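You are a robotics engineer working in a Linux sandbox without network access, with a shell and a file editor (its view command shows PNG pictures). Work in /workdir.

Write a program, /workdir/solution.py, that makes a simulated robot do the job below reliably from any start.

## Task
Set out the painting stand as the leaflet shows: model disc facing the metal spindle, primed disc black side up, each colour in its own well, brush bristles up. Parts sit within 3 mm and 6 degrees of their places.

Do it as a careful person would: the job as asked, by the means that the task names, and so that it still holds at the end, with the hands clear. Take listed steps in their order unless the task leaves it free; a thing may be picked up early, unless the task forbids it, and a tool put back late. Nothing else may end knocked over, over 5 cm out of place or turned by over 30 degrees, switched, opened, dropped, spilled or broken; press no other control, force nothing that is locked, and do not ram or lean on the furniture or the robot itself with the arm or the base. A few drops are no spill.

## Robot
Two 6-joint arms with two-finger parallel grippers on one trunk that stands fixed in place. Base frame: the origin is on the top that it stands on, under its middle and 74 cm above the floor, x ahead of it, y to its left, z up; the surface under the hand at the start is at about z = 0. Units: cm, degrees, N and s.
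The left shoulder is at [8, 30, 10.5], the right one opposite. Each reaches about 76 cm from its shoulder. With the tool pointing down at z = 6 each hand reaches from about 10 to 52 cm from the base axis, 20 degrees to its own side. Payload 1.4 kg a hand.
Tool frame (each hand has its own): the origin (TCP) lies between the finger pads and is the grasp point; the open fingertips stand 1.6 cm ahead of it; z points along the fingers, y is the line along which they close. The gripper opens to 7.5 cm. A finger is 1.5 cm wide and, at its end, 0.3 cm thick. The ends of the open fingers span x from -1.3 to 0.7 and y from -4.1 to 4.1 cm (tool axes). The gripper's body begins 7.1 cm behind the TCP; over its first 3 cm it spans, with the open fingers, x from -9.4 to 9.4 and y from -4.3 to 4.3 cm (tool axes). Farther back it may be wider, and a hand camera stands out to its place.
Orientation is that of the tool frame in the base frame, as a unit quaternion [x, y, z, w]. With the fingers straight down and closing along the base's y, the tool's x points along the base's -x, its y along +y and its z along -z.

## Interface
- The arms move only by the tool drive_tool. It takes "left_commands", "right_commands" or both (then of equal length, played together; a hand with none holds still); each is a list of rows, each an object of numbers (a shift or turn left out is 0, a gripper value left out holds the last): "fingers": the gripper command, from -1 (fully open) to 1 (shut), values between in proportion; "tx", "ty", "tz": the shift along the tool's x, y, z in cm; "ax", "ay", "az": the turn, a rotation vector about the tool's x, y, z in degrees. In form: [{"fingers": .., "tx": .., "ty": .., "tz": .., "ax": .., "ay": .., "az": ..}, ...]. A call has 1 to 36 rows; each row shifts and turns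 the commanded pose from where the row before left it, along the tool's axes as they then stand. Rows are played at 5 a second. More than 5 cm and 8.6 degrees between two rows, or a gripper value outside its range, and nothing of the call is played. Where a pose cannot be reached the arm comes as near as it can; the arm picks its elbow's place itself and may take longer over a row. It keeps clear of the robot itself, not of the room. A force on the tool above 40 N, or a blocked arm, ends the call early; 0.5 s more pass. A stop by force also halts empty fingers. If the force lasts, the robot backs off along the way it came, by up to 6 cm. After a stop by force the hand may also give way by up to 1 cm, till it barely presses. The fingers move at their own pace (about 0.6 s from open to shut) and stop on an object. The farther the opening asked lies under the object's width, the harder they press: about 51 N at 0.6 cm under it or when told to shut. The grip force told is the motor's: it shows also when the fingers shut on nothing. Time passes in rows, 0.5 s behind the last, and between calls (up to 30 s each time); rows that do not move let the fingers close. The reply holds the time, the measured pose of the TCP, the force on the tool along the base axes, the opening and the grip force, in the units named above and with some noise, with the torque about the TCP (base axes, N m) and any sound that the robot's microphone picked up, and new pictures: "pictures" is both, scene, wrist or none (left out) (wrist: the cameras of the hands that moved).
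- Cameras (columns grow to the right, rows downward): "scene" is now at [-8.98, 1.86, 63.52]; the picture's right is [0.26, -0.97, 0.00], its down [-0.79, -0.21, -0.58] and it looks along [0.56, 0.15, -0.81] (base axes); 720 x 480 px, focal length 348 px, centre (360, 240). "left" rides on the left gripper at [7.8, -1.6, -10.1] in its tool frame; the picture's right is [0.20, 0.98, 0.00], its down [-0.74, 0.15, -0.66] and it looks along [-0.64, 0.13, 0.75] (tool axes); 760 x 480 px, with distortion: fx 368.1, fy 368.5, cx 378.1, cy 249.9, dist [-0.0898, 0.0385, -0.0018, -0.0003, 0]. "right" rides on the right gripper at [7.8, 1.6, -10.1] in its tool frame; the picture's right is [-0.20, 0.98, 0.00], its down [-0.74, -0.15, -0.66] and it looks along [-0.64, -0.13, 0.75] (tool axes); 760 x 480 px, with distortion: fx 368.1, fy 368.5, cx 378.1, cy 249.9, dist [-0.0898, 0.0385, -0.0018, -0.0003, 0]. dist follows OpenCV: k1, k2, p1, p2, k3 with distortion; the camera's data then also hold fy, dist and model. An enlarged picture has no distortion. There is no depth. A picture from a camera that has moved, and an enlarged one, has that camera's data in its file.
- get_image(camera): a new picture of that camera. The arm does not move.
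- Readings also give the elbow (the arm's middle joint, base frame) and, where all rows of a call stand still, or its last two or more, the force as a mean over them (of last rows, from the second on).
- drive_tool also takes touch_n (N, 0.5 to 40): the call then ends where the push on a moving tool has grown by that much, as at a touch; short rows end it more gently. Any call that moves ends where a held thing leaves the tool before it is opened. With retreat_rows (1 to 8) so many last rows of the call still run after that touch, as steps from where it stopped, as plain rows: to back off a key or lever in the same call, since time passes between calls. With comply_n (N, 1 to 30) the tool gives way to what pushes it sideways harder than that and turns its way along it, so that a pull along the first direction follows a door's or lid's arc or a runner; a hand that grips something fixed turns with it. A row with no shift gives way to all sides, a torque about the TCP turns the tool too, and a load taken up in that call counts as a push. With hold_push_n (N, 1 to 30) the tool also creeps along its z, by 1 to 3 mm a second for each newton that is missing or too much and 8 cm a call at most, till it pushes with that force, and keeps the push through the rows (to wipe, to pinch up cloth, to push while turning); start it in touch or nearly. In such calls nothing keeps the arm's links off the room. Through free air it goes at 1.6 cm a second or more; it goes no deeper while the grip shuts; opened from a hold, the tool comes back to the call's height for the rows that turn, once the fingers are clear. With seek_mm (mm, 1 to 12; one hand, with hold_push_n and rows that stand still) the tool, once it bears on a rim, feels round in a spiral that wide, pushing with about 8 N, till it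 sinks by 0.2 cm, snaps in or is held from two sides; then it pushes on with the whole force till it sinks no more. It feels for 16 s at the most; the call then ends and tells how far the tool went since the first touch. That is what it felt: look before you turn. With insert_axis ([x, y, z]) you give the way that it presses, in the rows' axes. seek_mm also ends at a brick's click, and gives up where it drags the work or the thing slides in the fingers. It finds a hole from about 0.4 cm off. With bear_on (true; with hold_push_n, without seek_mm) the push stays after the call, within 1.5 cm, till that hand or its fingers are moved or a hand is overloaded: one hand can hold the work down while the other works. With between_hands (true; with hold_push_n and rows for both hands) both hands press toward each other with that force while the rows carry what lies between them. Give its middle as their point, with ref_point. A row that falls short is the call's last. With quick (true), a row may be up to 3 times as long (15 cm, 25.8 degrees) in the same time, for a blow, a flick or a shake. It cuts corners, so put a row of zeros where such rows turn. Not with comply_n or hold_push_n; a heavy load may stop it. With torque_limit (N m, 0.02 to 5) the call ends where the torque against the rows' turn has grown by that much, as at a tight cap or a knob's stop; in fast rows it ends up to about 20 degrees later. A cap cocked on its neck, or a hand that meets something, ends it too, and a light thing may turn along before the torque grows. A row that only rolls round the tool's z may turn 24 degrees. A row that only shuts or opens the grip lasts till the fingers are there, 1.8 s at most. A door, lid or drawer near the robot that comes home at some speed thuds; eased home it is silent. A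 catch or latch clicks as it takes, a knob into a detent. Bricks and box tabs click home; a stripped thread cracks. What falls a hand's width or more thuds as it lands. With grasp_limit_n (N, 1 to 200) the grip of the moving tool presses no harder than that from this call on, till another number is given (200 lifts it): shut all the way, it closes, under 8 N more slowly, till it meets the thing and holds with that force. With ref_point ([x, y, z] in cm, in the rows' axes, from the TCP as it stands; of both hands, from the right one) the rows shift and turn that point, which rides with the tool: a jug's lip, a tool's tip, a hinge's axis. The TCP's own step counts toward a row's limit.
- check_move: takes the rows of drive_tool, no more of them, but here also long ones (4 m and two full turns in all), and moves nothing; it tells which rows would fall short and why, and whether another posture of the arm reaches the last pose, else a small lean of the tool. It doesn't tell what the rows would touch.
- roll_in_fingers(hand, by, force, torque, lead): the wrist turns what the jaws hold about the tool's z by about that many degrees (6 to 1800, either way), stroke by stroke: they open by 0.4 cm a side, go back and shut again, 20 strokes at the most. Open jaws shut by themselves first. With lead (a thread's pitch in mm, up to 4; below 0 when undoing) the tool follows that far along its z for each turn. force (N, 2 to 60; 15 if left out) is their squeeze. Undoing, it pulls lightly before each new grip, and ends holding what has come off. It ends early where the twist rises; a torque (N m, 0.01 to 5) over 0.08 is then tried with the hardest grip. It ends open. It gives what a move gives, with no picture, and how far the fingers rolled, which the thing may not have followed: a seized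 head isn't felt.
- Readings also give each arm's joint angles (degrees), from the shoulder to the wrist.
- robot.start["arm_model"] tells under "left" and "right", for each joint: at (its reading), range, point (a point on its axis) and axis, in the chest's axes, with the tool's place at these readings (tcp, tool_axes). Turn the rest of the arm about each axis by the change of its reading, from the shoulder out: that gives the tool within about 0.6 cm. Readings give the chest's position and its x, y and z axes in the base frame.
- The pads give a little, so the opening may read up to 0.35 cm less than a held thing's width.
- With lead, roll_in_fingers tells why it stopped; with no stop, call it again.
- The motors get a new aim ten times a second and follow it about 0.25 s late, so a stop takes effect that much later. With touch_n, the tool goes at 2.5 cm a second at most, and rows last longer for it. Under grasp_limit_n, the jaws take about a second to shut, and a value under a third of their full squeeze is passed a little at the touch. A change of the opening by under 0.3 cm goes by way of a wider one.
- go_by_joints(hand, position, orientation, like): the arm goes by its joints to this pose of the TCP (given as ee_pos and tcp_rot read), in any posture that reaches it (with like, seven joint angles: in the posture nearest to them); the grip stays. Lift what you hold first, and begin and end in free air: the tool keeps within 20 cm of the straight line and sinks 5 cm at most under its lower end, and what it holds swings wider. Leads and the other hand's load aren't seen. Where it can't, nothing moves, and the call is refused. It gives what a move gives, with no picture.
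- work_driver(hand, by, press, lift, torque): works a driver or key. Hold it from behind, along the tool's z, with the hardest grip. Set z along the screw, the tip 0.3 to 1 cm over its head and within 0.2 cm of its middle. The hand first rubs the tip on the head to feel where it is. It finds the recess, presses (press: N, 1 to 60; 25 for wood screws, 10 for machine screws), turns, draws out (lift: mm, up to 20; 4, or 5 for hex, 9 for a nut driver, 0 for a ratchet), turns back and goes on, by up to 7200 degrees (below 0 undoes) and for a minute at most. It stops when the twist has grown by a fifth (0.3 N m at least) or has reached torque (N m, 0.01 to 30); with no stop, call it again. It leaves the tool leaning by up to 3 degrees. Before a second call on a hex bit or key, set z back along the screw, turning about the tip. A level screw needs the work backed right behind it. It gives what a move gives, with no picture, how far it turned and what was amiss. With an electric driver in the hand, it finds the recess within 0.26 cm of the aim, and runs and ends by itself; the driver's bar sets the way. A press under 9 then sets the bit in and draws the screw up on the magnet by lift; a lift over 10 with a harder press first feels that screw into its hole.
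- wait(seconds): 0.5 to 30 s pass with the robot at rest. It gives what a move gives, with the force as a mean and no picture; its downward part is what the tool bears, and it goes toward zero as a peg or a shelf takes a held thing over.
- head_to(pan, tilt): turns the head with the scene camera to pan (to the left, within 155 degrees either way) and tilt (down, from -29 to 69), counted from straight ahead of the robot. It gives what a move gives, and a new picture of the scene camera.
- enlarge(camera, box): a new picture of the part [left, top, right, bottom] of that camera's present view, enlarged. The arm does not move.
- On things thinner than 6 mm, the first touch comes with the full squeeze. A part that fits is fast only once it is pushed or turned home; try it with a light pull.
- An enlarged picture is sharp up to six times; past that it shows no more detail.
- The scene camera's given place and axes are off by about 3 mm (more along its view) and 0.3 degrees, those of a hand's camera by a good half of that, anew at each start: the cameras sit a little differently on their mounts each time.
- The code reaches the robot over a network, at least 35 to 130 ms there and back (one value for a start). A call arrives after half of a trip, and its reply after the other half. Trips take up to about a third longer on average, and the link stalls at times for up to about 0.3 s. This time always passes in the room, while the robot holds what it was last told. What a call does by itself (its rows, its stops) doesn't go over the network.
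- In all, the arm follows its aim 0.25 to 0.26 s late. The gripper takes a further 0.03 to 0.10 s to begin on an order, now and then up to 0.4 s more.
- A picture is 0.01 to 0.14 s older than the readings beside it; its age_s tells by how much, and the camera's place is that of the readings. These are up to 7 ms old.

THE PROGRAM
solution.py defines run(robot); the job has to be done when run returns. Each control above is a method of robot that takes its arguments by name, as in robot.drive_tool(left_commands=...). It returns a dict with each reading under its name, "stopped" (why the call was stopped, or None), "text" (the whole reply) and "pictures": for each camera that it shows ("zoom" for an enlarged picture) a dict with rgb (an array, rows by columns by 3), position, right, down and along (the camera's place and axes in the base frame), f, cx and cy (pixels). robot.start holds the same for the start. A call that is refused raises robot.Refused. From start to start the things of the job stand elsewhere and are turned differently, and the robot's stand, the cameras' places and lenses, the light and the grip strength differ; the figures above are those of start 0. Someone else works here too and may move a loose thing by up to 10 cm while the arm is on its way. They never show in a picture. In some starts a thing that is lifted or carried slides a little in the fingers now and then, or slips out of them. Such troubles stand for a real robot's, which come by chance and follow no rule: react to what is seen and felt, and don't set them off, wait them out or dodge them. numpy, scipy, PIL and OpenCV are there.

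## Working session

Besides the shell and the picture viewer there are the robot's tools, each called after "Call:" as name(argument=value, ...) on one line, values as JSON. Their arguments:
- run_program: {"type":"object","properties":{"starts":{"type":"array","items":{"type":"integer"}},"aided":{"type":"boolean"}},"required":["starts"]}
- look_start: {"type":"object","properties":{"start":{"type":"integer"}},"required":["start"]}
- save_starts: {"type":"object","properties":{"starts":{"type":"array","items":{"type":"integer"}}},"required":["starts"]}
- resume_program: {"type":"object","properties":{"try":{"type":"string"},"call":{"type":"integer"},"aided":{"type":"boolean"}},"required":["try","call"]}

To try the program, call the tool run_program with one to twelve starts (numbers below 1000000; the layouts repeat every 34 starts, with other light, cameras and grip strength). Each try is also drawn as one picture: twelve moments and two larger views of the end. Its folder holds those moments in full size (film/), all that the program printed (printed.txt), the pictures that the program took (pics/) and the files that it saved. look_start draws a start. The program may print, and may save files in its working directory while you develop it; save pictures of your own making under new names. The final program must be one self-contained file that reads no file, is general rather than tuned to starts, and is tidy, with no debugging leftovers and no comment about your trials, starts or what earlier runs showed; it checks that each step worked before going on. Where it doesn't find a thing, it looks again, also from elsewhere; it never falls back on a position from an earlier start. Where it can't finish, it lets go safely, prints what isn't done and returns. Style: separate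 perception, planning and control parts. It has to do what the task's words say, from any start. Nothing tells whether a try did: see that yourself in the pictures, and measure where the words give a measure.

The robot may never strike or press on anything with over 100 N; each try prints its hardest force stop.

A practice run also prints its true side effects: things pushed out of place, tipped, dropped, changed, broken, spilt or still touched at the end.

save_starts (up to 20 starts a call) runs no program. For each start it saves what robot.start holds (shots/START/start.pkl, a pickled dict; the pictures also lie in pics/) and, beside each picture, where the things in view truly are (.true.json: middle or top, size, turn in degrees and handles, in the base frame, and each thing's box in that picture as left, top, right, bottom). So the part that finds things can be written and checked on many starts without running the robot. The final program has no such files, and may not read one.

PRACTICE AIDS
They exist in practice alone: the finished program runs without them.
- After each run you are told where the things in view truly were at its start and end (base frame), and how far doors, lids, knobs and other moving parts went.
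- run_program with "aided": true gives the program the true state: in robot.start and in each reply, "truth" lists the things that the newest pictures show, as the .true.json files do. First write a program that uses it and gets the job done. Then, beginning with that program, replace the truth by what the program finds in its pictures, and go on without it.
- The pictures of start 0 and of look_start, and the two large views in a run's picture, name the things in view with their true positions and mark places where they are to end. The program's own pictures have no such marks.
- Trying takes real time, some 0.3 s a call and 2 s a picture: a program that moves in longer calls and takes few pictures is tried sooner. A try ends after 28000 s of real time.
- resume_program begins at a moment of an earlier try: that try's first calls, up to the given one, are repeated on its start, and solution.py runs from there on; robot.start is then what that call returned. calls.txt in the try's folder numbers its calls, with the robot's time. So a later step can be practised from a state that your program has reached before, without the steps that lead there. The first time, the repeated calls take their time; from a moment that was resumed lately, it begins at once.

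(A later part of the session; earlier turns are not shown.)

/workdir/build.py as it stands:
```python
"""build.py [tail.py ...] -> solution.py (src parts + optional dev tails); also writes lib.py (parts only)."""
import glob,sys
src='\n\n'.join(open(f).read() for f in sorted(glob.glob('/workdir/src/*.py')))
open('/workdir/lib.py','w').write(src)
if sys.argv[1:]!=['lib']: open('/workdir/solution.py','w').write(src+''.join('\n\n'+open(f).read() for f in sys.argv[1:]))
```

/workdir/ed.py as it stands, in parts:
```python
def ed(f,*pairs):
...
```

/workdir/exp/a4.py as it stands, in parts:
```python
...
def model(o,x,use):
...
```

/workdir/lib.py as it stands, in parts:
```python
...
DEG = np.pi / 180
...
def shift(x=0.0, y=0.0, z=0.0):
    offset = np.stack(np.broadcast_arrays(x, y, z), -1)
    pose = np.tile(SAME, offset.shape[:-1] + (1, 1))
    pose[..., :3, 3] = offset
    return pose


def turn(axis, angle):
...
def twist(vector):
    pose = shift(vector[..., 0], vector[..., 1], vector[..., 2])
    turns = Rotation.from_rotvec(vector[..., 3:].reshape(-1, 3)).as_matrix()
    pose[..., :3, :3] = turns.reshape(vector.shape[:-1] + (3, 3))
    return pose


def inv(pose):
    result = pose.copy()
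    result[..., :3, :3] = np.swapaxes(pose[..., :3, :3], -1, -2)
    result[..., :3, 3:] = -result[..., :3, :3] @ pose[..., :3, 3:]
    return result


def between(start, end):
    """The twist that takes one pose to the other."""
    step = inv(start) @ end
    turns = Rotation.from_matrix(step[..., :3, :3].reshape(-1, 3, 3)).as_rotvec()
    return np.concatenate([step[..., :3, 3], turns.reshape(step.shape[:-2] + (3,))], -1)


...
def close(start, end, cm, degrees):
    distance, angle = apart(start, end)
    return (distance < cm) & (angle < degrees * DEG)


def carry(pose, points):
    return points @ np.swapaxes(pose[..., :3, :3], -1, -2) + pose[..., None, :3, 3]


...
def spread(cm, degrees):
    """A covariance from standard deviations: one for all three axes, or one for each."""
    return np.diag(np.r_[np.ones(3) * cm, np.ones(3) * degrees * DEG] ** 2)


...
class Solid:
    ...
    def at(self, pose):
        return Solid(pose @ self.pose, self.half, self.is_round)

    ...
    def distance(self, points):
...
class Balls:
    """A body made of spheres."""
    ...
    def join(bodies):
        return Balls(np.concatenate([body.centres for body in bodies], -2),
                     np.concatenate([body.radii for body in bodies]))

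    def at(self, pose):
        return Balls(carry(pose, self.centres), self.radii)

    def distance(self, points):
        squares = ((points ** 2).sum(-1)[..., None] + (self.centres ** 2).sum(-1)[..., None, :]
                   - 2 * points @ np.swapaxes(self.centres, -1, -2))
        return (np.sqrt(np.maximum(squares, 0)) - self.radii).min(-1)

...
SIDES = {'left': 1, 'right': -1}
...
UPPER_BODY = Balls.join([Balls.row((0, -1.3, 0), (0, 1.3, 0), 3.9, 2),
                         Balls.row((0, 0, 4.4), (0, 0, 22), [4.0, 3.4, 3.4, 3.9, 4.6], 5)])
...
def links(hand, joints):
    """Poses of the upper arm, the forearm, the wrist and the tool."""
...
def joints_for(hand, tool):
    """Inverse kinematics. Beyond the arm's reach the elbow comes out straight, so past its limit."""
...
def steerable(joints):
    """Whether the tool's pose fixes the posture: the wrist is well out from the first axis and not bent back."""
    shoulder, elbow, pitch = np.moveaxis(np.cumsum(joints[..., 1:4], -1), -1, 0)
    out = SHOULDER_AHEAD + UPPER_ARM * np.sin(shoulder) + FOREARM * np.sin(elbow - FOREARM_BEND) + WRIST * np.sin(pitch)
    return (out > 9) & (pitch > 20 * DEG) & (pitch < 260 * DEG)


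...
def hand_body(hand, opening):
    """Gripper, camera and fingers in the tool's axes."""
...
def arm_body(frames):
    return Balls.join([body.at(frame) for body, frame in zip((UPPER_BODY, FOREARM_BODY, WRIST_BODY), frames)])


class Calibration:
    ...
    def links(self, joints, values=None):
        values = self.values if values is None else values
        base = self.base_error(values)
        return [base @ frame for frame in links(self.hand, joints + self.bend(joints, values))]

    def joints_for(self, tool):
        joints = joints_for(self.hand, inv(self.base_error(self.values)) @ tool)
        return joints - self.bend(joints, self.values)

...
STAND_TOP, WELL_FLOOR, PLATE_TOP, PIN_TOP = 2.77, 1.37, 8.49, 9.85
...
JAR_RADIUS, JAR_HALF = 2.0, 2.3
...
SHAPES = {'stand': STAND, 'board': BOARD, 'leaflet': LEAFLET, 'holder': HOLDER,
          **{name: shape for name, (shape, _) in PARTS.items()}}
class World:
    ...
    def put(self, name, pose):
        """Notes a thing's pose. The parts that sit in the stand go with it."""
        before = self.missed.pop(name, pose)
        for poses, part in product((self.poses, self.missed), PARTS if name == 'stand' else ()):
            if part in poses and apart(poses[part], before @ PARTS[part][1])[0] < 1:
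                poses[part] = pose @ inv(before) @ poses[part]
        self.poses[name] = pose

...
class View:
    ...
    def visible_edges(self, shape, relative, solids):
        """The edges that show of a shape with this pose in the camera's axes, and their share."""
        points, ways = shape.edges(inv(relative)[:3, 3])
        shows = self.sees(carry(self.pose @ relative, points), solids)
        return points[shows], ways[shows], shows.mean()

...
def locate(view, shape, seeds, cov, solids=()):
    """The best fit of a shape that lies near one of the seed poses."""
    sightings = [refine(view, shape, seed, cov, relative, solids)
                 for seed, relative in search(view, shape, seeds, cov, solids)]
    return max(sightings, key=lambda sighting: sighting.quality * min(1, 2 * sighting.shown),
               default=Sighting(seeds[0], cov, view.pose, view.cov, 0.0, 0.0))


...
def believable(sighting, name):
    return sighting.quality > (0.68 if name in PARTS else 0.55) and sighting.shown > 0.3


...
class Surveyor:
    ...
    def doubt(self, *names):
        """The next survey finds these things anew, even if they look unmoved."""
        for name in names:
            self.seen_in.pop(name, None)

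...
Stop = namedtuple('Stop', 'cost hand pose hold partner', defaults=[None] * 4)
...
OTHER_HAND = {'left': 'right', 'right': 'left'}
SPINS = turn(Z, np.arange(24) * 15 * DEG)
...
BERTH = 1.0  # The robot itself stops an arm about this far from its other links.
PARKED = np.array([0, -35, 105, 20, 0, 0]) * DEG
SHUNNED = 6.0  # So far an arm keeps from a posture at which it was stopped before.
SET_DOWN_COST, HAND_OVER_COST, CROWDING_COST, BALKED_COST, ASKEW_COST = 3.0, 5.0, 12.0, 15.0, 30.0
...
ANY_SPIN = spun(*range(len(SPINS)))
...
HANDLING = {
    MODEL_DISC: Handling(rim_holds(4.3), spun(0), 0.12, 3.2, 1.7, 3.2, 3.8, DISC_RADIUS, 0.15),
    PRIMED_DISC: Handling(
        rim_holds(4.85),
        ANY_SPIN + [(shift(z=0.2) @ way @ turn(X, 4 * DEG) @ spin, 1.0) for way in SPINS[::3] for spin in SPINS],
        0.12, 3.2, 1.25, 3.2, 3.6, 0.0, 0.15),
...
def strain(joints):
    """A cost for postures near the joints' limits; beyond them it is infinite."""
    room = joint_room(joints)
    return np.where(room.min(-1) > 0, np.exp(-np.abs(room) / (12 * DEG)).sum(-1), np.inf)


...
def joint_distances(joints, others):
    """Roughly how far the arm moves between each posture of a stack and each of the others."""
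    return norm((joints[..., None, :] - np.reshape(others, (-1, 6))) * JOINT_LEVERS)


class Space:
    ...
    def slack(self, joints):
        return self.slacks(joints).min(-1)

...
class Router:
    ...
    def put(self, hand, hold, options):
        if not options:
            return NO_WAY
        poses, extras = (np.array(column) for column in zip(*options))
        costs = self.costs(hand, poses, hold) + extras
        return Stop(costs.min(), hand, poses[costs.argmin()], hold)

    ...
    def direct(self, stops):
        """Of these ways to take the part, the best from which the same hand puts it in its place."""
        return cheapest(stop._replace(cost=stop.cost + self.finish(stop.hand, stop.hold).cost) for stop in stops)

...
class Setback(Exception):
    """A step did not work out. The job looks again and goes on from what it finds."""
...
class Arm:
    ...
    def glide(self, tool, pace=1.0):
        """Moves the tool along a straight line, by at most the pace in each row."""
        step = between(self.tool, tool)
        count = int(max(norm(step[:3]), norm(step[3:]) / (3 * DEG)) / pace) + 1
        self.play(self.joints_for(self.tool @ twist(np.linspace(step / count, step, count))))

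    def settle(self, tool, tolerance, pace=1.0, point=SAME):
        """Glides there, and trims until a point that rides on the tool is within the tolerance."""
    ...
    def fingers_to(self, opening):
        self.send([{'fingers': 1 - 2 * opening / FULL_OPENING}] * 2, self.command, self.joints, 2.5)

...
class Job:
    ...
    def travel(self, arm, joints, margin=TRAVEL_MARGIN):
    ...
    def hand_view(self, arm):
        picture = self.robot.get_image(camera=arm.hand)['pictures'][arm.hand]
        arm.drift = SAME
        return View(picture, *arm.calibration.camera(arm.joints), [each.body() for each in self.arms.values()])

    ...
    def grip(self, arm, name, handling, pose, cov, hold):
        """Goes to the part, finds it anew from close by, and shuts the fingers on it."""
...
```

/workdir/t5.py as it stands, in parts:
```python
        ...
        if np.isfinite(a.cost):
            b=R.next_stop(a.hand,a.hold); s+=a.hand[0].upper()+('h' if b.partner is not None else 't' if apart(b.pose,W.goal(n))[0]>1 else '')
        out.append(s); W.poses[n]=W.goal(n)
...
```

```bash
cd /workdir; ls runs | tail -30; ls runs/016_start130 | head; cat a20.py probe.py; cat dev.py; cat tail.py; cat ev.py
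```

```text
013_start92
014_start103
014_start105
014_start110
014_start111
014_start112
014_start113
014_start114
014_start118
014_start122
014_start134
015_start117
015_start119
015_start120
015_start121
015_start124
015_start127
015_start128
015_start129
016_start116
016_start123
016_start126
016_start130
016_start131
016_start132
016_start133
016_start154
016_start162
016_start163
017_start130
calls.txt
film
film.png
pics
printed.txt
solution.py
from dev import *
import re
O=pickle.load(open('runs/017_start130/probe.pkl','rb')); D=[]
for h,kind,qs,r in O:
    m=re.search(r'fall short: row (\d+)',r); k=int(m[1])-1 if m else len(qs); qs=qs*MIRROR[h]
    D+=[(q,0,kind=='self') for q in qs[max(k-4,0):k]]
    if m: D.append((qs[k],1+('other' in r.split(';')[0]),kind=='self'))
Q,Yb,SELF=(np.array(c) for c in zip(*D))
fr=links('left',Q); H=hand_body('left',7.5); n=len(HAND_BODY.radii)
sub=lambda b,s:Balls(b.centres[...,s,:],b.radii[s])
HH=H.at(fr[3]); G=dict(plate=sub(HH,slice(0,15)),motor=sub(HH,slice(15,n)),cam=sub(HH,slice(n,n+1)),stalk=sub(HH,slice(n+1,n+5)),fing=sub(HH,slice(n+5,None)),wrist=WRIST_BODY.at(fr[2]),fore=FOREARM_BODY.at(fr[1]))
U=UPPER_BODY.at(fr[0]); OU=UPPER_BODY.at(links('right',PARKED)[0])
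B=dict(post=ROBOT_FIXED[0],pole=ROBOT_FIXED[1],base=ROBOT_FIXED[4],obase=ROBOT_FIXED[5],sh=sub(U,slice(0,3)),up=sub(U,slice(3,None)),osh=sub(OU,slice(0,3)),oup=sub(OU,slice(3,None)))
F={(g,b):G[g].gap(B[b]) for g in G for b in B if not(g=='fore' and b=='up')}
if __name__=='__main__':
    print('min gap among OK (min, 5th smallest)'); print(' '*6,*[f'{b:>11}' for b in B])
    for g in G: print(f'{g:6}',*['%5.1f %5.1f'%tuple(np.sort(F[g,b][Yb==0])[[0,5]]) if (g,b) in F else ' '*11 for b in B])
    K=list(F); A=np.array([F[k] for k in K]); m=A.min(0)
    import collections
    for s in (1,0):
        for lo,hi in((-9,-1),(-1,0),(0,1),(1,2),(2,3),(3,5),(5,99)):
            w=(SELF==s)&(m>lo)&(m<=hi); print(s,lo,hi,'ok',(w&(Yb==0)).sum(),'bad',(w&(Yb>0)).sum(),collections.Counter('-'.join(K[i]) for i in A.argmin(0)[w&(Yb>0)]).most_common(4))
import pickle, time
def run(robot):
    job=Job(robot); rng=np.random.default_rng(int(abs(robot.start['pictures']['scene']['position'][0])*1e4))
    for arm in job.arms.values():
        kept = arm.joints * (1, 0, 0, 0, 0, 1); arm.follow([RAISED + kept, PARKED + kept, PARKED])
    Q=rng.uniform(JOINT_LOW,JOINT_HIGH,(400000,6)); Q=Q[steerable(Q)]; out=[]; t0=time.time(); S={}
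    for h,arm in job.arms.items():
        T=tool_pose(h,Q); p=T[:,:3,3]*(1,SIDES[h],1); low=(p[:,2]>3)&(T[:,2,2]<-.4)&(p[:,0]>-2)
        S[h,'self']=Q[low&(norm(p[:,:2]-(6,30))<15)&(norm(p[:,:2]-(6,30))>8)&(p[:,2]<16)]
        S[h,'cross']=Q[low&(p[:,0]<21)&(p[:,1]<12)&(p[:,1]>-36)&(p[:,2]<14)]
    while time.time()-t0<600 and len(out)<3000:
        for (h,kind),s in S.items():
            arm=job.arms[h]; q=s[rng.integers(len(s))]
            q0=np.array([q[0],0,100*DEG,70*DEG,0,q[5]]) if kind=='self' else np.r_[-30*DEG*SIDES[h],q[1:]]
            qs=np.vstack([np.linspace(PARKED,q0,7)[1:],np.linspace(q0,q,9)[1:]]); P=tool_pose(h,qs)
            steps=between(np.array([arm.command,*P[:-1]]),P)/np.repeat([1,DEG],3)
            try: r=robot.check_move(**{h+'_commands':[dict(zip(ROW_KEYS,x)) for x in steps.tolist()]})['text']
            except robot.Refused as e: r='REFUSED '+str(e)
            out.append((h,kind,qs,r))
    pickle.dump(out,open('probe.pkl','wb')); print(len(out))
import pickle,json,time,glob,sys
from lib import *
from mont import mont
np.set_printoptions(precision=2,suppress=True,linewidth=180)
NAMES={'painting stand':'stand','paint jar board':'board','twin disc holder':'holder','painting stand leaflet':'leaflet','model flower disc':MODEL_DISC,'primed black disc':PRIMED_DISC,'blue flat brush':'brush',**{c+' paint jar':c for c in WELLS}}
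def true_pose(t):
    n=NAMES[t['name']]; c=t['centre']; R=turn(Z,t['yaw']*DEG)
    if n in('stand','board','holder'): return shift(c[0],c[1],0.)@R
    if n=='leaflet': return shift(c[0],c[1],0.)@R@shift(y=-9.55)
    return shift(*map(float,c))@R@turn(X,t['tilt']*DEG)
def truths(l): return {NAMES[t['name']]:true_pose(t) for t in l if t['name'] in NAMES}
def draw(view,shape,rel,solids=(),im=None,col=(0,255,0)):
    im=view.rgb[:,:,::-1].copy() if im is None else im
    p,w,_=view.visible_edges(shape,rel,solids)
    if len(p):
        u,t=view.outline(rel,p,w); off,ok=view.nearest_edges(u,t,3)
        for a,o in zip(u,ok&(abs(off)<1.4)): cv2.circle(im,tuple((a*4).round().astype(int)),5,col if o else (0,0,255),-1,cv2.LINE_AA,2)
    return im
def show(view,shape,s,solids=(),im=None): return draw(view,shape,inv(s.camera)@s.pose,solids,im)
def loadpic(f):
    p=json.load(open(f[:-4]+'.json')); p['rgb']=cv2.imread(f)[:,:,::-1].copy(); return p
class FakeArm:
    part=None
    def __init__(s,h,q): s.hand,s.joints=h,q
    def body(s): fr=links(s.hand,s.joints); return Balls.join([arm_body(fr),hand_body(s.hand,7.5).at(fr[3])])
class FakeRobot:
    """overview + stored zooms; enlarge composes from the sharpest stored pictures"""
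    def __init__(s,scene,zooms=()): s.scene,s.zooms,s.n=scene,sorted(zooms,key=lambda p:p['f']),0
    def get_image(s,camera): return {'pictures':{'scene':s.scene}}
    def enlarge(s,camera,box):
        s.n+=1; k=720/(box[2]-box[0]); p=dict(s.scene); p['f']*=k; p['cx']=(p['cx']-box[0])*k; p['cy']=(p['cy']-box[1])*k
        for z in sorted(s.zooms,key=lambda z:np.hypot(z['cx']-360-(p['cx']-360)*z['f']/p['f'],z['cy']-240-(p['cy']-240)*z['f']/p['f'])):
            r=z['f']/p['f']
            if .5<r<1.2 and np.hypot(z['cx']-360-(p['cx']-360)*r,z['cy']-240-(p['cy']-240)*r)<110: return {'pictures':{'zoom':z}}
        p['rgb']=cv2.resize(s.scene['rgb'][box[1]:box[3],box[0]:box[2]],(720,480),interpolation=cv2.INTER_CUBIC); return {'pictures':{'zoom':p}}
import time as _t, pickle as _pk, traceback as _tb
np.set_printoptions(precision=2,suppress=True,linewidth=200)
_print=print
def print(*a,**k):
    if k or not str(a[0]).startswith('Setback'): _print(*a,**k)
_S=dict(n=0,t=0,depth=0,k=0,truth={},now={},t0=_t.time(),im={}); _F=open('log.txt','w')
_N={'painting stand':'stand','model flower disc':MODEL_DISC,'primed black disc':PRIMED_DISC,'blue flat brush':'brush',**{c+' paint jar':c for c in WELLS}}
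def _log(*a): print(f"{_S['n']:3d} {_S['t']:4.0f}"+' '*_S['depth'],' '.join(' '.join(map(str,a)).split()).replace('[ ','[').replace(' ]',']'),file=_F,flush=True)
class _Robot:
    def __init__(s,r): s.r=r; s.start=r.start; s.Refused=r.Refused
    def __getattr__(s,m):
        def f(**k):
            if _t.time()-_S['t0']>2400: raise SystemError('dev time cap')
            try: r=getattr(s.r,m)(**k)
            except s.Refused as e: _log('REPLY refused',m,e); raise
            _S['n']+=1; _S['t']=r.get('t',_S['t']); _S['last']=r
            x=[l for l in r.get('text','').split('\n') if not l.startswith(('left_','right_','chest','head','truth','t:','left joints','right joints'))]
            if x and m in('drive_tool','go_by_joints'): _log('REPLY',m,x)
            for t in r.get('truth') or []:
                n=_N.get(t['name'],t['name']); o=_S['truth'].get(n); c=_S['now'][n]=np.r_[t['centre'],t['tilt']/20]
                _S.setdefault('yaw',{})[n]=t['yaw']; held=any(a.part==n for a in _S['job'].arms.values())
                if o is not None and norm(o-c)>.15 and not held: _log('truth',n,t['centre'],t['yaw'],t['tilt'])
                if o is None or norm(o-c)>.15: _S['truth'][n]=c
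            return r
        return f
def _err(a):
    w=_S['job'].world.poses
    if a.part in _S['now'] and 'stand' in w: return ['TRUE-est',_S['now'][a.part][:3]-a.part_pose[:3,3]-(_S['now']['stand'][:3]-w['stand'][:3,3])*[1,1,0],'tilt %.0f/%.0f'%(_S['now'][a.part][3]*20,np.arccos(a.part_pose[2,2])/DEG)]
    return []
def _wrap(cls,name,before=None,after=None):
    o=getattr(cls,name)
    def f(*a,**k):
        if before: _log(name,*before(*a,**k))
        _S['depth']+=1
        try: r=o(*a,**k)
        except Setback as e:
            if not hasattr(e,'told'): e.told=1; _log('SETBACK',e)
            raise
        finally: _S['depth']-=1
        if after: _log(name,'->',*after(r,*a,**k))
        return r
    setattr(cls,name,f)
def _tw(a,b): return between(a,b)/np.repeat([1,DEG],3)
def _stop(r,*a,**k): return [f'{r.cost:.1f}',r.hand,'' if r.pose is None else r.pose[:3,3],'handover'*(r.partner is not None)]
def _snap(s):
    _pk.dump(('snap',_S['n'],dict(poses=s.world.poses,missed=s.world.missed,room=vars(s.world.room),avoid=s.avoid,arms={h:{**{k:v for k,v in vars(a).items() if k not in('robot','calibration','handling')},'fallen':a.part and a.handling is FALLEN[a.part],'cal':vars(a.calibration)} for h,a in s.arms.items()})),_L); return ''
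_wrap(Job,'step_toward_place'); _wrap(Job,'travel'); _wrap(Job,'prepare',lambda s:[_S.update(job=s) or ''])
_wrap(Job,'pick_up',lambda s,n:[n,f"======== real {_t.time()-_S['t0']:.0f}",_snap(s)]); _wrap(Job,'calibrate',None,lambda r,s,a:[a.hand,(a.calibration.values/a.calibration.SIZES).round(1)])
_wrap(Job,'straighten',lambda s,n:[n,'========',_snap(s)]); _wrap(Job,'carry_on',lambda s,a:[_snap(s)]); _wrap(Job,'lay_aside',lambda s,a:[])
_ot=Job.thread
def _thr(a,p):
    r=_ot(a,p); _log('THREAD',int(np.argmin([norm((m@p-r)[:3,3]) for m in AIMS]))); return r
Job.thread=staticmethod(_thr)
_wrap(Job,'grip',lambda s,a,*b:[a.hand],lambda r,s,a,*b:['width',a.width]); _wrap(Job,'put_down',lambda s,a,b:_stop(b)); _wrap(Job,'hand_over',lambda s,a,b:_stop(b))
_wrap(Job,'measure_hold',lambda s,a,*b:[_S.update(h=a.hold) or '',a.width],lambda r,s,a,*b:['slid',_tw(SAME,inv(a.hold)@_S['h']),'drift',(a.tool-inv(a.drift)@a.tool)[:3,3]]+_err(a))
_wrap(Router,'first_stop',None,_stop); _wrap(Surveyor,'survey',None,lambda r,s,*a,**k:['missing',r])
_wrap(Surveyor,'find',None,lambda r,s,n,*a:[n]+([s.world.poses[n][:3,3],s.world.poses[n][:3,2]]+(['off',(inv(s.world.goal(n))@s.world.poses[n])[:3,3]] if n in PARTS and 'stand' in s.world.poses and apart(s.world.goal(n),s.world.poses[n])[0]<3 else []) if n in s.world.poses else [None]))
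_wrap(Arm,'follow',None,lambda r,a,p:[a.hand,len(p),np.degrees(a.joints).round().astype(int),'lag',(tool_pose(a.hand,a.joints)-tool_pose(a.hand,p[-1]))[:3,3],a.width])
_wrap(Arm,'glide',None,lambda r,a,t,*b:[t[:3,3],'err',(a.tool-t)[:3,3],f'{apart(a.tool,t)[1]/DEG:.1f}',a.width]+_err(a)); _wrap(Arm,'release',lambda a:[]); _wrap(Job,'look_by_hand',lambda s,n,p:[n,p])
_oloc=locate
def locate(view,shape,seeds,cov,solids=()):
    r=_oloc(view,shape,seeds,cov,solids); n=[k for k,v in SHAPES.items() if v is shape][0]; _S['k']+=1
    _log(f"loc{_S['k']} {dict(blue='jar').get(n,n).split()[-1]} {'hand' if view.distortion is not None else 'head'} q {r.quality:.2f} sh {r.shown:.2f} obj %.2f %.1f cam %.2f %.1f"%tuple(np.r_[apart(seeds[0],r.pose),apart(view.pose,r.camera)]/[1,DEG,1,DEG]))
    key=hash(view.rgb[::7,::7].tobytes())
    if key not in _S['im']: _S['im'][key]=1; _pk.dump(('im',key,cv2.imencode('.jpg',view.rgb[:,:,::-1],[1,93,cv2.IMWRITE_JPEG_SAMPLING_FACTOR,cv2.IMWRITE_JPEG_SAMPLING_FACTOR_444])[1]),_L)
    _pk.dump(('loc',_S['k'],dict(im=key,pic=dict(f=view.focal[0],fy=view.focal[1],cx=view.centre[0]+.5,cy=view.centre[1]+.5,dist=view.distortion),pose=view.pose,cov=view.cov,cover=[vars(b) for b in view.cover],seeds=np.array(seeds),prior=cov,solids=[vars(b) for b in solids],shape=n,result=tuple(r))),_L); _L.flush()
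    return r
_L=open('locs.pkl','wb'); _orun=run
def run(robot):
    try: _orun(_Robot(robot))
    except Exception: _log('CRASH',_tb.format_exc()); raise
    if 'stand' in _S['now']:
        T=inv(shift(*_S['now']['stand'][:2])@turn(Z,_S['yaw']['stand']*DEG))
        _log('FINAL',*[f"{n[:3]} {norm(carry(T,_S['now'][n][None,:3])[0]-PARTS[n][1][:3,3]):.2f}/{_S['now'][n][3]*20:.0f}" for n in PARTS if n in _S['now']],'spin',_S['yaw'].get('brush',0)-_S['yaw']['stand'])
    _log('END real',round(_t.time()-_S['t0']),'cpu',round(_t.process_time()))
"""ev.py RUN [STARTS]: events of each try"""
import sys,glob,re
for d in sorted(glob.glob(f'/workdir/runs/{sys.argv[1]}_start*'),key=lambda d:int(re.findall(r'start(\d+)',d)[0])):
    st=d.split('start')[-1]
    if sys.argv[2:] and st not in sys.argv[2:]: continue
    try: L=open(d+'/log.txt').read().split('\n')
    except OSError: continue
    out=[]; cur=''
    for l in L:
        w=l.split()
        if len(w)<3: continue
        t=' '.join(w[2:])
        if w[2] in('pick_up','straighten'): out.append(('' if w[2][0]=='p' else 'STR-')+w[3][:3])
        elif w[2]=='THREAD' and w[3]!='0': out.append('+'+w[3])
        elif w[2]=='SETBACK': out.append(f"[{w[0]} "+re.sub(r'the | on its way down| of the fingers','',t[8:])[:50]+']')
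        elif w[2]=='truth' and re.match('truth (stand|twin|paint)',t): out.append(f'<{w[0]} {t[6:]}>')
        elif w[2] in('hand_over','lay_aside','look_by_hand'): out.append(w[2][:4].upper())
        elif w[2]=='REPLY' and 'reach' in t: out.append(f'(oor{w[0]})')
        elif w[2] in('FINAL','END','CRASH'): out.append('\n    '+t[-400:])
    s=' '.join(out)
    if len(s)>900:
        seen={}; o2=[]
        for o in out:
            k=re.sub(r'^[\[<(a-z]*\d+','',o); seen[k]=seen.get(k,0)+1
            if seen[k]<=2: o2.append(o)
        s=' '.join(o2)+' REPEATS '+str({k:v for k,v in seen.items() if v>3})
    print(st,s)
```

```bash
cd /workdir; python3 mont.py m 2 1.0 shots/28/pics/000_scene.png shots/26/pics/000_scene.png shots/30/pics/000_scene.png shots/24/pics/000_scene.png; ls v | tail -3; cat mont.py; cat runs/016_start130/printed.txt | sort | uniq -c; ls runs/016_start130/pics | wc -l
```

```text
t3.txt
w54.png
white.png
import sys,cv2,numpy as np
def mont(files,out,cols=2,scale=1.0):
    ims=[cv2.imread(f) if isinstance(f,str) else f for f in files]
    h=max(i.shape[0] for i in ims); w=max(i.shape[1] for i in ims)
    o=[]
    for f,i in zip(files,ims):
        c=np.zeros((h,w,3),np.uint8); c[:i.shape[0],:i.shape[1]]=i
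        if isinstance(f,str): cv2.putText(c,f.split('/')[-1],(5,h-8),0,0.6,(0,0,255),2)
        o.append(c)
    while len(o)%cols: o.append(np.zeros((h,w,3),np.uint8))
    m=np.vstack([np.hstack(o[i:i+cols]) for i in range(0,len(o),cols)])
    if scale!=1: m=cv2.resize(m,None,fx=scale,fy=scale,interpolation=cv2.INTER_AREA)
    cv2.imwrite(out,m)
if __name__=='__main__':
    mont(sys.argv[4:],sys.argv[1],int(sys.argv[2]),float(sys.argv[3]))
      1 Not in place: red
     15 Setback: the left arm fell short
     57 Setback: the red is not where it was
960Traceback (most recent call last):
  File "/workdir/mont.py", line 15, in <module>
    mont(sys.argv[4:],sys.argv[1],int(sys.argv[2]),float(sys.argv[3]))
    ~~~~^^^^^^^^^^^^^^^^^^^^^^^^^^^^^^^^^^^^^^^^^^^^^^^^^^^^^^^^^^^^^^
  File "/workdir/mont.py", line 13, in mont
    cv2.imwrite(out,m)
    ~~~~~~~~~~~^^^^^^^
cv2.error: OpenCV(4.12.0) /io/opencv/modules/imgcodecs/src/loadsave.cpp:1051: error: (-2:Unspecified error) could not find a writer for the specified extension in function 'imwrite_'
```

```bash
cd /workdir; python3 mont.py v/m.png 2 1.0 shots/28/pics/000_scene.png shots/26/pics/000_scene.png shots/30/pics/000_scene.png shots/24/pics/000_scene.png; ls runs/016_start130/pics | grep left | sed -n 20,60p | tr '\n' ' '
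```

```text
079_left.png 098_left.json 098_left.png 1007_left.json 1007_left.png 1013_left.json 1013_left.png 1019_left.json 1019_left.png 1025_left.json 1025_left.png 1031_left.json 1031_left.png 1037_left.json 1037_left.png 106_left.json 106_left.png 143_left.json 143_left.png 150_left.json 150_left.png 168_left.json 168_left.png 175_left.json 175_left.png 225_left.json 225_left.png 233_left.json 233_left.png 253_left.json 253_left.png 276_left.json 276_left.png 299_left.json 299_left.png 305_left.json 305_left.png 325_left.json 325_left.png 331_left.json 331_left.png 
```

View /workdir/v/m.png

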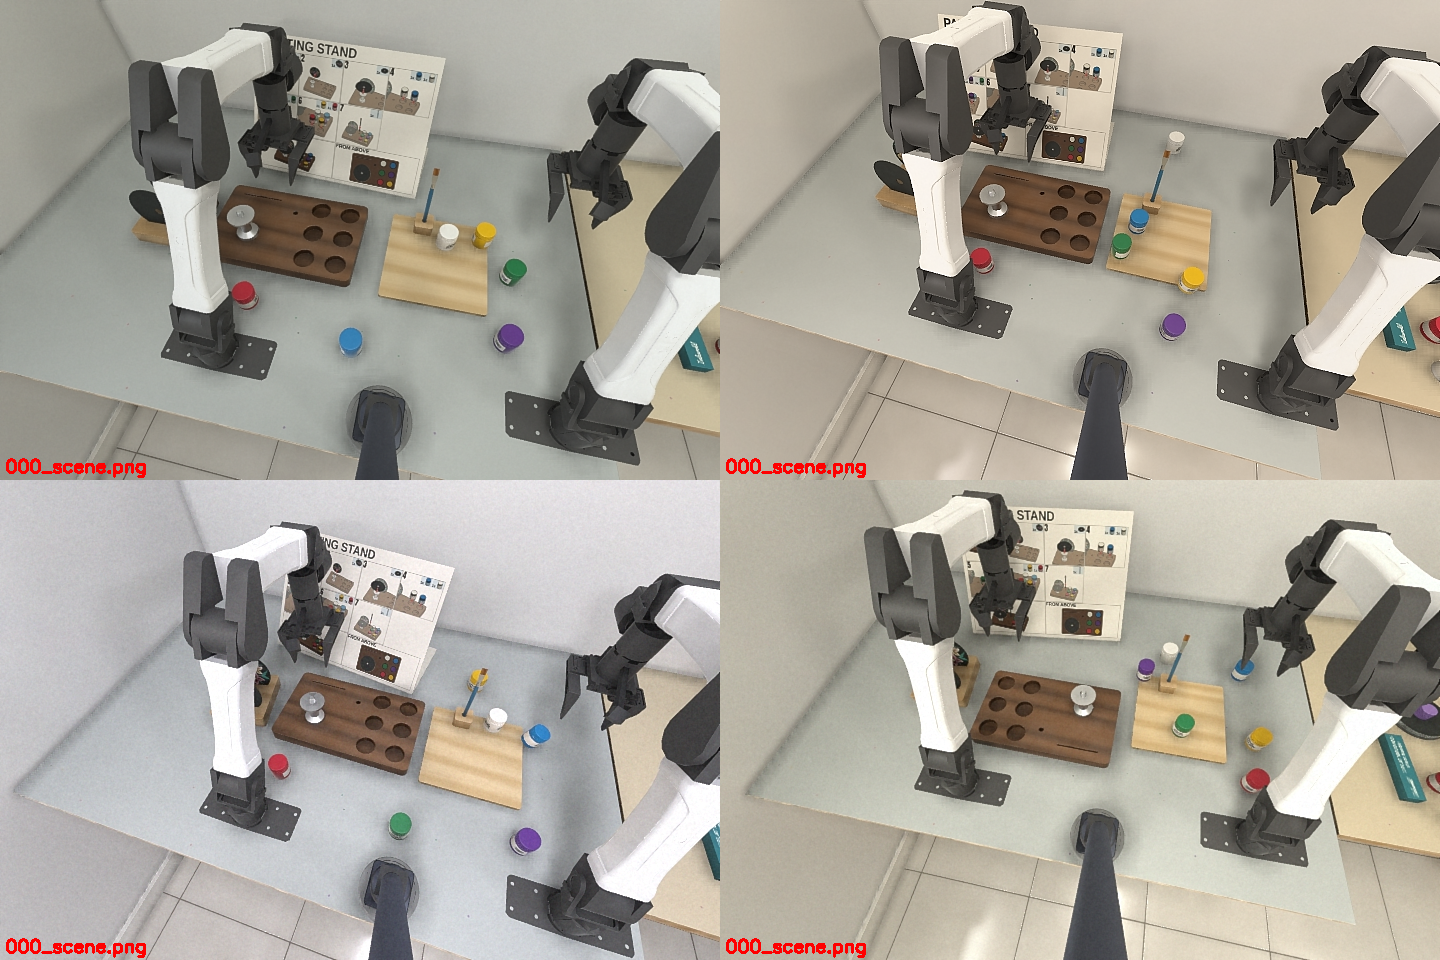

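```bash
cd /workdir; P=runs/016_start130/pics; python3 mont.py v/m.png 3 0.6 $P/276_left.png $P/299_left.png $P/305_left.png $P/325_left.png $P/331_left.png $P/1007_left.png
```

```text
(no output)
```

View /workdir/v/m.png

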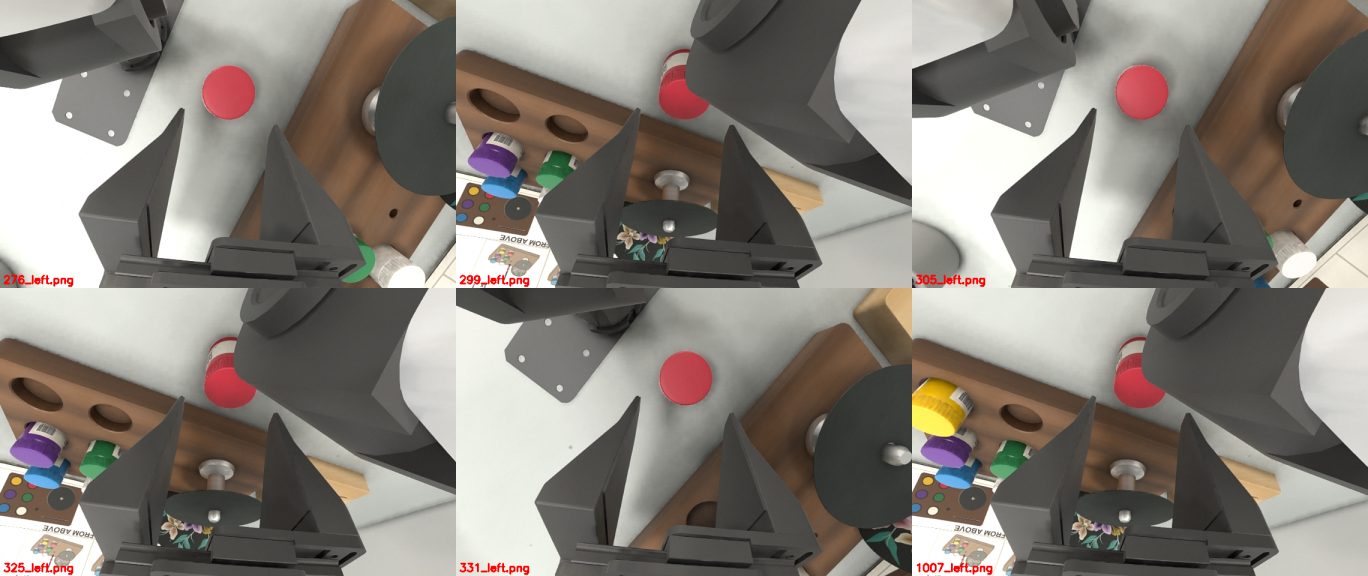

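```bash
cd /workdir; export OMP_NUM_THREADS=1; python3 build.py lib; python3 a20.py; cat ed.py; cat locs.py
```

```text
min gap among OK (min, 5th smallest)
              post        pole        base       obase          sh          up         osh         oup
plate   -1.6  -0.5  -1.0  -0.2   2.4   3.3   3.7   5.2   0.3   0.8   4.4   4.8   0.8   1.9   2.7   4.4
motor   -1.5   0.1  -0.8  -0.3   5.1   5.9   4.5   6.3   2.3   2.7   6.7   7.2   1.6   2.9   3.9   5.7
cam     -2.0  -1.1  -1.0  -0.2   1.2   2.7   4.0   5.4  -0.5   0.0  -0.1   0.1   0.3   2.0   0.3   3.8
stalk   -0.0   0.7  -0.8   1.7   3.8   4.5   5.5   7.5   0.6   1.5   2.0   2.9   1.7   3.9   2.4   6.0
fing    -2.0  -1.7  -1.3  -0.6   1.4   2.0   2.2   3.0  -0.3  -0.0   3.5   3.6  -0.3   0.6   1.1   2.7
wrist   -2.1  -1.1  -2.9  -1.8   7.4   7.4   2.4   4.6   2.8   2.8   4.5   4.5  -0.3   1.0  -0.2   1.8
fore     5.2   6.4  -1.6   0.3   9.2   9.2  10.7  15.5   2.9   2.9               7.0  11.2   9.1  10.7
1 -9 -1 ok 4 bad 326 [('cam-sh', 90), ('fing-sh', 73), ('fing-pole', 53), ('wrist-pole', 37)]
1 -1 0 ok 36 bad 224 [('fing-sh', 98), ('cam-sh', 87), ('cam-up', 32), ('fing-base', 2)]
1 0 1 ok 281 bad 64 [('fing-sh', 32), ('cam-sh', 27), ('cam-up', 4), ('stalk-sh', 1)]
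1 1 2 ok 322 bad 35 [('fing-sh', 22), ('cam-up', 7), ('cam-sh', 4), ('fing-post', 2)]
1 2 3 ok 393 bad 26 [('fing-sh', 20), ('cam-up', 4), ('fing-post', 1), ('cam-sh', 1)]
1 3 5 ok 896 bad 31 [('fing-sh', 22), ('cam-up', 4), ('fing-base', 3), ('cam-pole', 1)]
1 5 99 ok 2099 bad 5 [('fing-sh', 3), ('fing-base', 2)]
0 -9 -1 ok 61 bad 302 [('fing-post', 63), ('wrist-pole', 58), ('fing-osh', 34), ('fing-pole', 28)]
0 -1 0 ok 152 bad 63 [('fing-osh', 15), ('fing-pole', 13), ('fing-post', 12), ('cam-osh', 6)]
0 0 1 ok 210 bad 16 [('fing-osh', 9), ('plate-osh', 2), ('plate-sh', 1), ('wrist-oup', 1)]
0 1 2 ok 269 bad 9 [('fing-osh', 4), ('cam-sh', 3), ('cam-post', 1), ('motor-sh', 1)]
0 2 3 ok 347 bad 6 [('motor-sh', 2), ('fing-post', 2), ('motor-post', 1), ('fing-osh', 1)]
0 3 5 ok 703 bad 12 [('wrist-sh', 6), ('motor-sh', 4), ('fing-post', 1), ('fing-sh', 1)]
0 5 99 ok 2290 bad 4 [('fore-pole', 3), ('fing-osh', 1)]
def ed(f,*pairs):
    import glob; f=glob.glob(f'/workdir/src/{f}_*.py')[0] if len(f)==1 else f; s=open(f).read()
    for a,b in zip(pairs[::2],pairs[1::2]):
        if '<...>' in a:
            p,q=a.split('<...>'); i=s.index(p); j=s.index(q,i+len(p)); s=s[:i]+b+s[j:]
        else:
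            assert a in s,a; s=s.replace(a,b)
    open(f,'w').write(s)
"""locs.py RUNDIR k k k -> v/m.png with the overlays of these locate calls; load(), case(), snap() for replays"""
from dev import *
def load(d):
    f=open(sorted(glob.glob(f'/workdir/runs/*{d if "start" in str(d) else "start"+str(d)}/locs.pkl'))[-1],'rb'); L={}
    try:
        while True: e=pickle.load(f); L[e[:2]]=e[2]
    except Exception: return L
def case(L,k):
    e=L['loc',k]; v=View(dict(e['pic'],rgb=cv2.imdecode(L['im',e['im']],1)[:,:,::-1].copy()),e['pose'],e['cov'],[Balls(**b) for b in e['cover']])
    return (v,SHAPES[e['shape']],e['seeds'],e['prior'],[Solid(**b) for b in e['solids']]),Sighting(*e['result'])
def snap(L,n):
    e=L['snap',n]; W=World(); W.poses=e['poses']; W.missed=e.get('missed',{}); W.room=Solid(**e['room']); arms={}
    for h,d in e['arms'].items():
        a=arms[h]=Arm.__new__(Arm); a.__dict__.update({'balked':[],'handling':d['part'] and (FALLEN if d.get('fallen') else HANDLING)[d['part']],**d}); a.calibration=Calibration.__new__(Calibration); a.calibration.__dict__.update(d['cal'])
    return W,arms,e['avoid']
if __name__=='__main__':
    ims=[]; L=load(sys.argv[1])
    for k in sys.argv[2:]:
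        if k[0]=='s': L=load(k[1:]); continue
        a,r=case(L,int(k)); ims.append(cv2.putText(show(a[0],a[1],r,a[4]),f'{k} {r.quality:.2f}',(5,25),0,.9,(255,0,0),2))
    mont(ims,'/workdir/v/m.png',min(len(ims),2 if len(ims)<5 else 3),.8 if len(ims)<5 else .65)
```

```bash
cd /workdir; cp -r src src_v4; cat > e1.py <<'EOF'
from ed import ed
ed('f',
"# where the other hand takes the part over there, it names that hand's hold as its partner.\n",
"# where the other hand takes the part over there, it names that hand's hold as its partner. With a\n# slant, the hand comes turned about its x by that much, and the pads tip the part as they shut.\n",
"Stop = namedtuple('Stop', 'cost hand pose hold partner', defaults=[None] * 4)",
"Stop = namedtuple('Stop', 'cost hand pose hold partner slant', defaults=[None, None, None, None, 0.0])",
"        self.hand = Balls.join([hand_body(arm.hand, opening)] + ([load] if load else []))\n<...>    def slacks",
'''        self.hand = Balls.join([hand_body(arm.hand, opening)] + ([load] if load else []))
        self.other_shoulder = UPPER_BODY.at(links(OTHER_HAND[arm.hand], PARKED)[0])

    def body(self, joints):
        frames = self.model.links(joints)
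        return Balls.join([arm_body(frames), self.hand.at(frames[3])])

    def gaps(self, joints):
        """For a stack of postures: each sphere's distance from things and from the arms, and the least it needs."""
        body = self.body(joints)
        shoulder, upper, hand = 3, len(UPPER_BODY.radii) + 5, len(self.hand.radii)
        centres, radii = body.centres[:, shoulder:], body.radii[shoulder:]
        things = np.min([-self.room.distance(centres)] + [thing.distance(centres) for thing in self.obstacles], 0)
        arms = self.other_arm.distance(centres)
        own = Balls(body.centres[:, :upper], body.radii[:upper] - BERTH).distance(centres[:, -hand:])
        arms[:, -hand:] = np.min([arms[:, -hand:], own, self.guarded(joints)], 0)
        return things - radii - 100 * ~steerable(joints)[:, None], arms - radii, 0.15 + 0.25 * np.minimum(radii, 2)

    def guarded(self, joints):
        """The distances of the hand's spheres from both upper arms, as the robot reckons them from its readings."""
        upper, _, _, tool = links(self.model.hand, joints)
        centres = carry(tool, self.hand.centres)
        return np.minimum(UPPER_BODY.at(upper).distance(centres) - 0.3, self.other_shoulder.distance(centres) - 0.6)

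''',
"    def costs(self, hand, poses, holds):<...>    def put(self",
'''    def costs(self, hand, tools, lift):
        """What it costs to take or to put the part, for a stack of tool poses."""
        space, back = self.spaces[hand], self.handling.back_off
        stages = [tools, tools @ shift(z=-back / 2), tools @ shift(z=-back), shift(z=lift) @ tools]
        postures = space.model.joints_for(np.array(stages))
        costs, tightness = strain(postures).max(0), np.zeros(len(tools))
        for joints in postures:
            left = np.isfinite(costs + tightness)
            if left.any():
                tightness[left] = np.maximum(tightness[left], space.tightness(joints[left]))
        looking_up = 1 + (tools @ space.model.mount)[:, Z, Z]
        costs += BALKED_COST * (joint_distances(postures, space.balked) < SHUNNED).any(0).sum(-1)
        return costs + tightness + 0.7 * looking_up + sum(2 * close(tool, tools, 2, 30) for tool in self.avoid)

    def takes(self, pose, any_spin, slant=0.0):
        """The ways to take the part, the cheapest first; where its spin doesn't matter, one for each hold."""
        holds = np.array([SPINS @ hold for hold, _ in self.holds])
        tools, stops = (pose @ holds @ turn(X, slant)).reshape(-1, 4, 4), []
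        for hand in SIDES:
            table = self.costs(hand, tools, self.handling.rise).reshape(len(holds), -1) + SLANT_COST * abs(slant)
            for row, costs, (_, extra) in zip(holds, table, self.holds):
                stops += [Stop(costs[i] + extra, hand, pose, row[i], slant=slant)
                          for i in np.argsort(costs)[:1 if any_spin else None] if np.isfinite(costs[i])]
        return sorted(stops, key=lambda stop: stop.cost)

''',
"costs = self.costs(hand, poses, hold) + extras","costs = self.costs(hand, poses @ hold, self.handling.lift) + extras",
"        stops = self.takes(self.world.poses[self.name], self.spins_freely)\n        best = self.direct(stops)\n",
'''        pose = self.world.poses[self.name]
        stops = sorted((stop for slant in self.handling.slants for stop in self.takes(pose, self.spins_freely, slant * DEG)),
                       key=lambda stop: stop.cost)
        best = self.direct(stops)
''',
"SET_DOWN_COST, HAND_OVER_COST, CROWDING_COST, BALKED_COST, ASKEW_COST = 3.0, 5.0, 12.0, 15.0, 30.0",
"SET_DOWN_COST, HAND_OVER_COST, CROWDING_COST, BALKED_COST, ASKEW_COST = 3.0, 5.0, 12.0, 15.0, 30.0\nSLANT_COST = 0.25 / DEG",
"# Holds and ways to sit, each with a cost;<...>ANY_SPIN = ",
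'''# Holds and ways to sit, each with a cost; the width between the fingers and their opening round it;
# how deep the part sits in its place, how high it must rise to come free and how high it is lifted
# where there is room; how far the open hand backs off; how far the part's middle is above its foot;
# its weight in N; the slants it allows, in degrees; and how far the fingertips go on to touch the table.
Handling = namedtuple('Handling', 'holds sittings width opening depth rise lift back_off foot weight slants sink',
                      defaults=[(0,), 0.0])
''',
"STAND_TOP - WELL_FLOOR, 5.5, 5.5, JAR_HALF, 0.75)","STAND_TOP - WELL_FLOOR, 2.5, 5.5, 5.5, JAR_HALF, 0.75, (0, 7, -7, 14, -14))",
"1.7, 3.2, 3.8,","1.7, 3.2, 3.2, 3.8,",
"1.25, 3.2, 3.6,","1.25, 3.2, 3.2, 3.6,",
"2.2, 3.6, 4.5,","2.2, 3.6, 3.6, 4.5,",
)
ed('h',
"    def grip(self, arm, name, handling, pose, cov, hold):<...>            arm.fingers_to(0)",
'''    def grip(self, name, handling, stop, cov):
        """Goes to the part, finds it anew from close by, and shuts the fingers on it."""
        arm, pose, solids = self.arms[stop.hand], stop.pose, self.world.solids([name])
        arm.handling, hold, backed = handling, stop.hold @ turn(X, stop.slant), shift(z=-handling.back_off)
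        self.surveyor.doubt(name)
        arm.fingers_to(handling.opening)
        self.travel(arm, arm.calibration.joints_for(pose @ hold @ backed))
        self.avoid.append(pose @ hold)
        view = self.hand_view(arm)
        sighting = locate(view, SHAPES[name], [pose], cov + spread(0.12, 0.2), solids)
        if believable(sighting, name):
            pose, arm.drift = sighting.pose, sighting.camera @ inv(view.pose)
        elif view.visible_edges(SHAPES[name], inv(view.pose) @ pose, solids)[2] > 0.4:
            self.world.refuted.append(pose)
            raise Setback(f'the {name} is not where it was')
        try:
            arm.glide(pose @ hold @ backed @ shift(z=1))
            if handling.sink:
                arm.settle(pose @ hold @ shift(z=-0.4), 0.1)
                arm.glide(shift(z=-handling.sink) @ pose @ hold, 0.2)
            else:
                arm.settle(pose @ hold, 0.15)
''',
"arm.part, arm.hold = name, hold @ twist(between(pose @ hold, arm.tool) * (1, 0, 1, 0, 1, 0))",
"arm.part, arm.hold = name, stop.hold @ twist(between(pose @ stop.hold, arm.tool) * (1, 0, 1, 0, 1, 0))",
"self.grip(self.arms[stop.hand], name, handling, stop.pose, 4 * self.surveyor.covs[name], stop.hold)","self.grip(name, handling, stop, 4 * self.surveyor.covs[name])",
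"self.grip(self.arms[stop.hand], name, HANDLING[name], stop.pose, 4 * self.surveyor.covs[name], stop.hold)","self.grip(name, HANDLING[name], stop, 4 * self.surveyor.covs[name])",
"self.grip(taker, name, HANDLING[name], giver.part_pose, spread(0.1, (1, 1, 0)), stop.partner)",
"self.grip(name, HANDLING[name], Stop(0, taker.hand, giver.part_pose, stop.partner), spread(0.1, (1, 1, 0)))",
"        with suppress(Balk):\n            arm.glide(shift(z=arm.handling.lift) @ tool)\n        if (arm.tool - tool)[Z, 3] < min(arm.handling.lift, 3.6) - 0.8:",
'''        aims = shift(z=np.linspace(arm.handling.lift, arm.handling.rise, 4)) @ tool
        postures = arm.joints_for(aims)
        free = np.isfinite(strain(postures)) & (self.space(arm).slack(postures) > 0)
        with suppress(Balk):
            arm.glide(aims[free.argmax() if free.any() else -1])
        if (arm.tool - tool)[Z, 3] < arm.handling.rise - 0.8:''',
)
EOF
python3 e1.py; python3 build.py lib; export OMP_NUM_THREADS=1
sed -i "s/s+=a.hand\[0\].upper()+/s+=a.hand[0].upper()+(f'%+d'%round(a.slant\/DEG) if a.slant else '')+/" t5.py
(python3 t5.py 26 28 30 21 1 3 &  python3 t5.py 24 20 13 5 7 18; wait)
```

```text
26 mo 3L pr 9Lh wh 4R bl 3L gr 2L vi 2L re 12L ye 3L br 2L 11s
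24 mo 2L pr 5L wh 3R bl 7Rt gr 3L vi 4L re 8Rt ye 6L br 2R 14s
28 mo 2L pr 9Lh wh 4L bl 3L gr 4L vi 3L re 5L+7 ye 3R br 2L 10s
20 mo 2R pr 5L wh 2R bl 3R gr 3R vi 2R re 2R ye inf br 2R 10s
30 mo 3L pr 9Lh wh 4R bl 3R gr 3L vi 3L re 11L+14 ye 3R br 2R 8s
21 mo 2L pr 4L wh 3R bl 2R gr 4R vi 2R re 2R ye 3R br 2R 8s
13 mo 2L pr 9Lh wh 16Lh bl 3R gr 2L vi 2L re 3L ye 5R br 2L 14s
1 mo 3L pr 9Lh wh 6R bl 3R gr 3R vi 3R re 3R ye 3R br 2R 10s
5 mo 3L pr 9Lh wh 3R bl 3R gr 2L vi 12Rh re 4R ye 3R br 2R 14s
7 mo 3L pr 9Lh wh 3L bl 4R gr 2L vi 3R re 5R ye 3R br 2R 9s
3 mo 2R pr 5L wh 3R bl 3R gr 2R vi 2R re 18Rh ye 2R br 2R 17s
18 mo 3L pr 9Lh wh 10R+14 bl 3R gr 3R vi 4L re 3R ye 3R br 2R 8s
```

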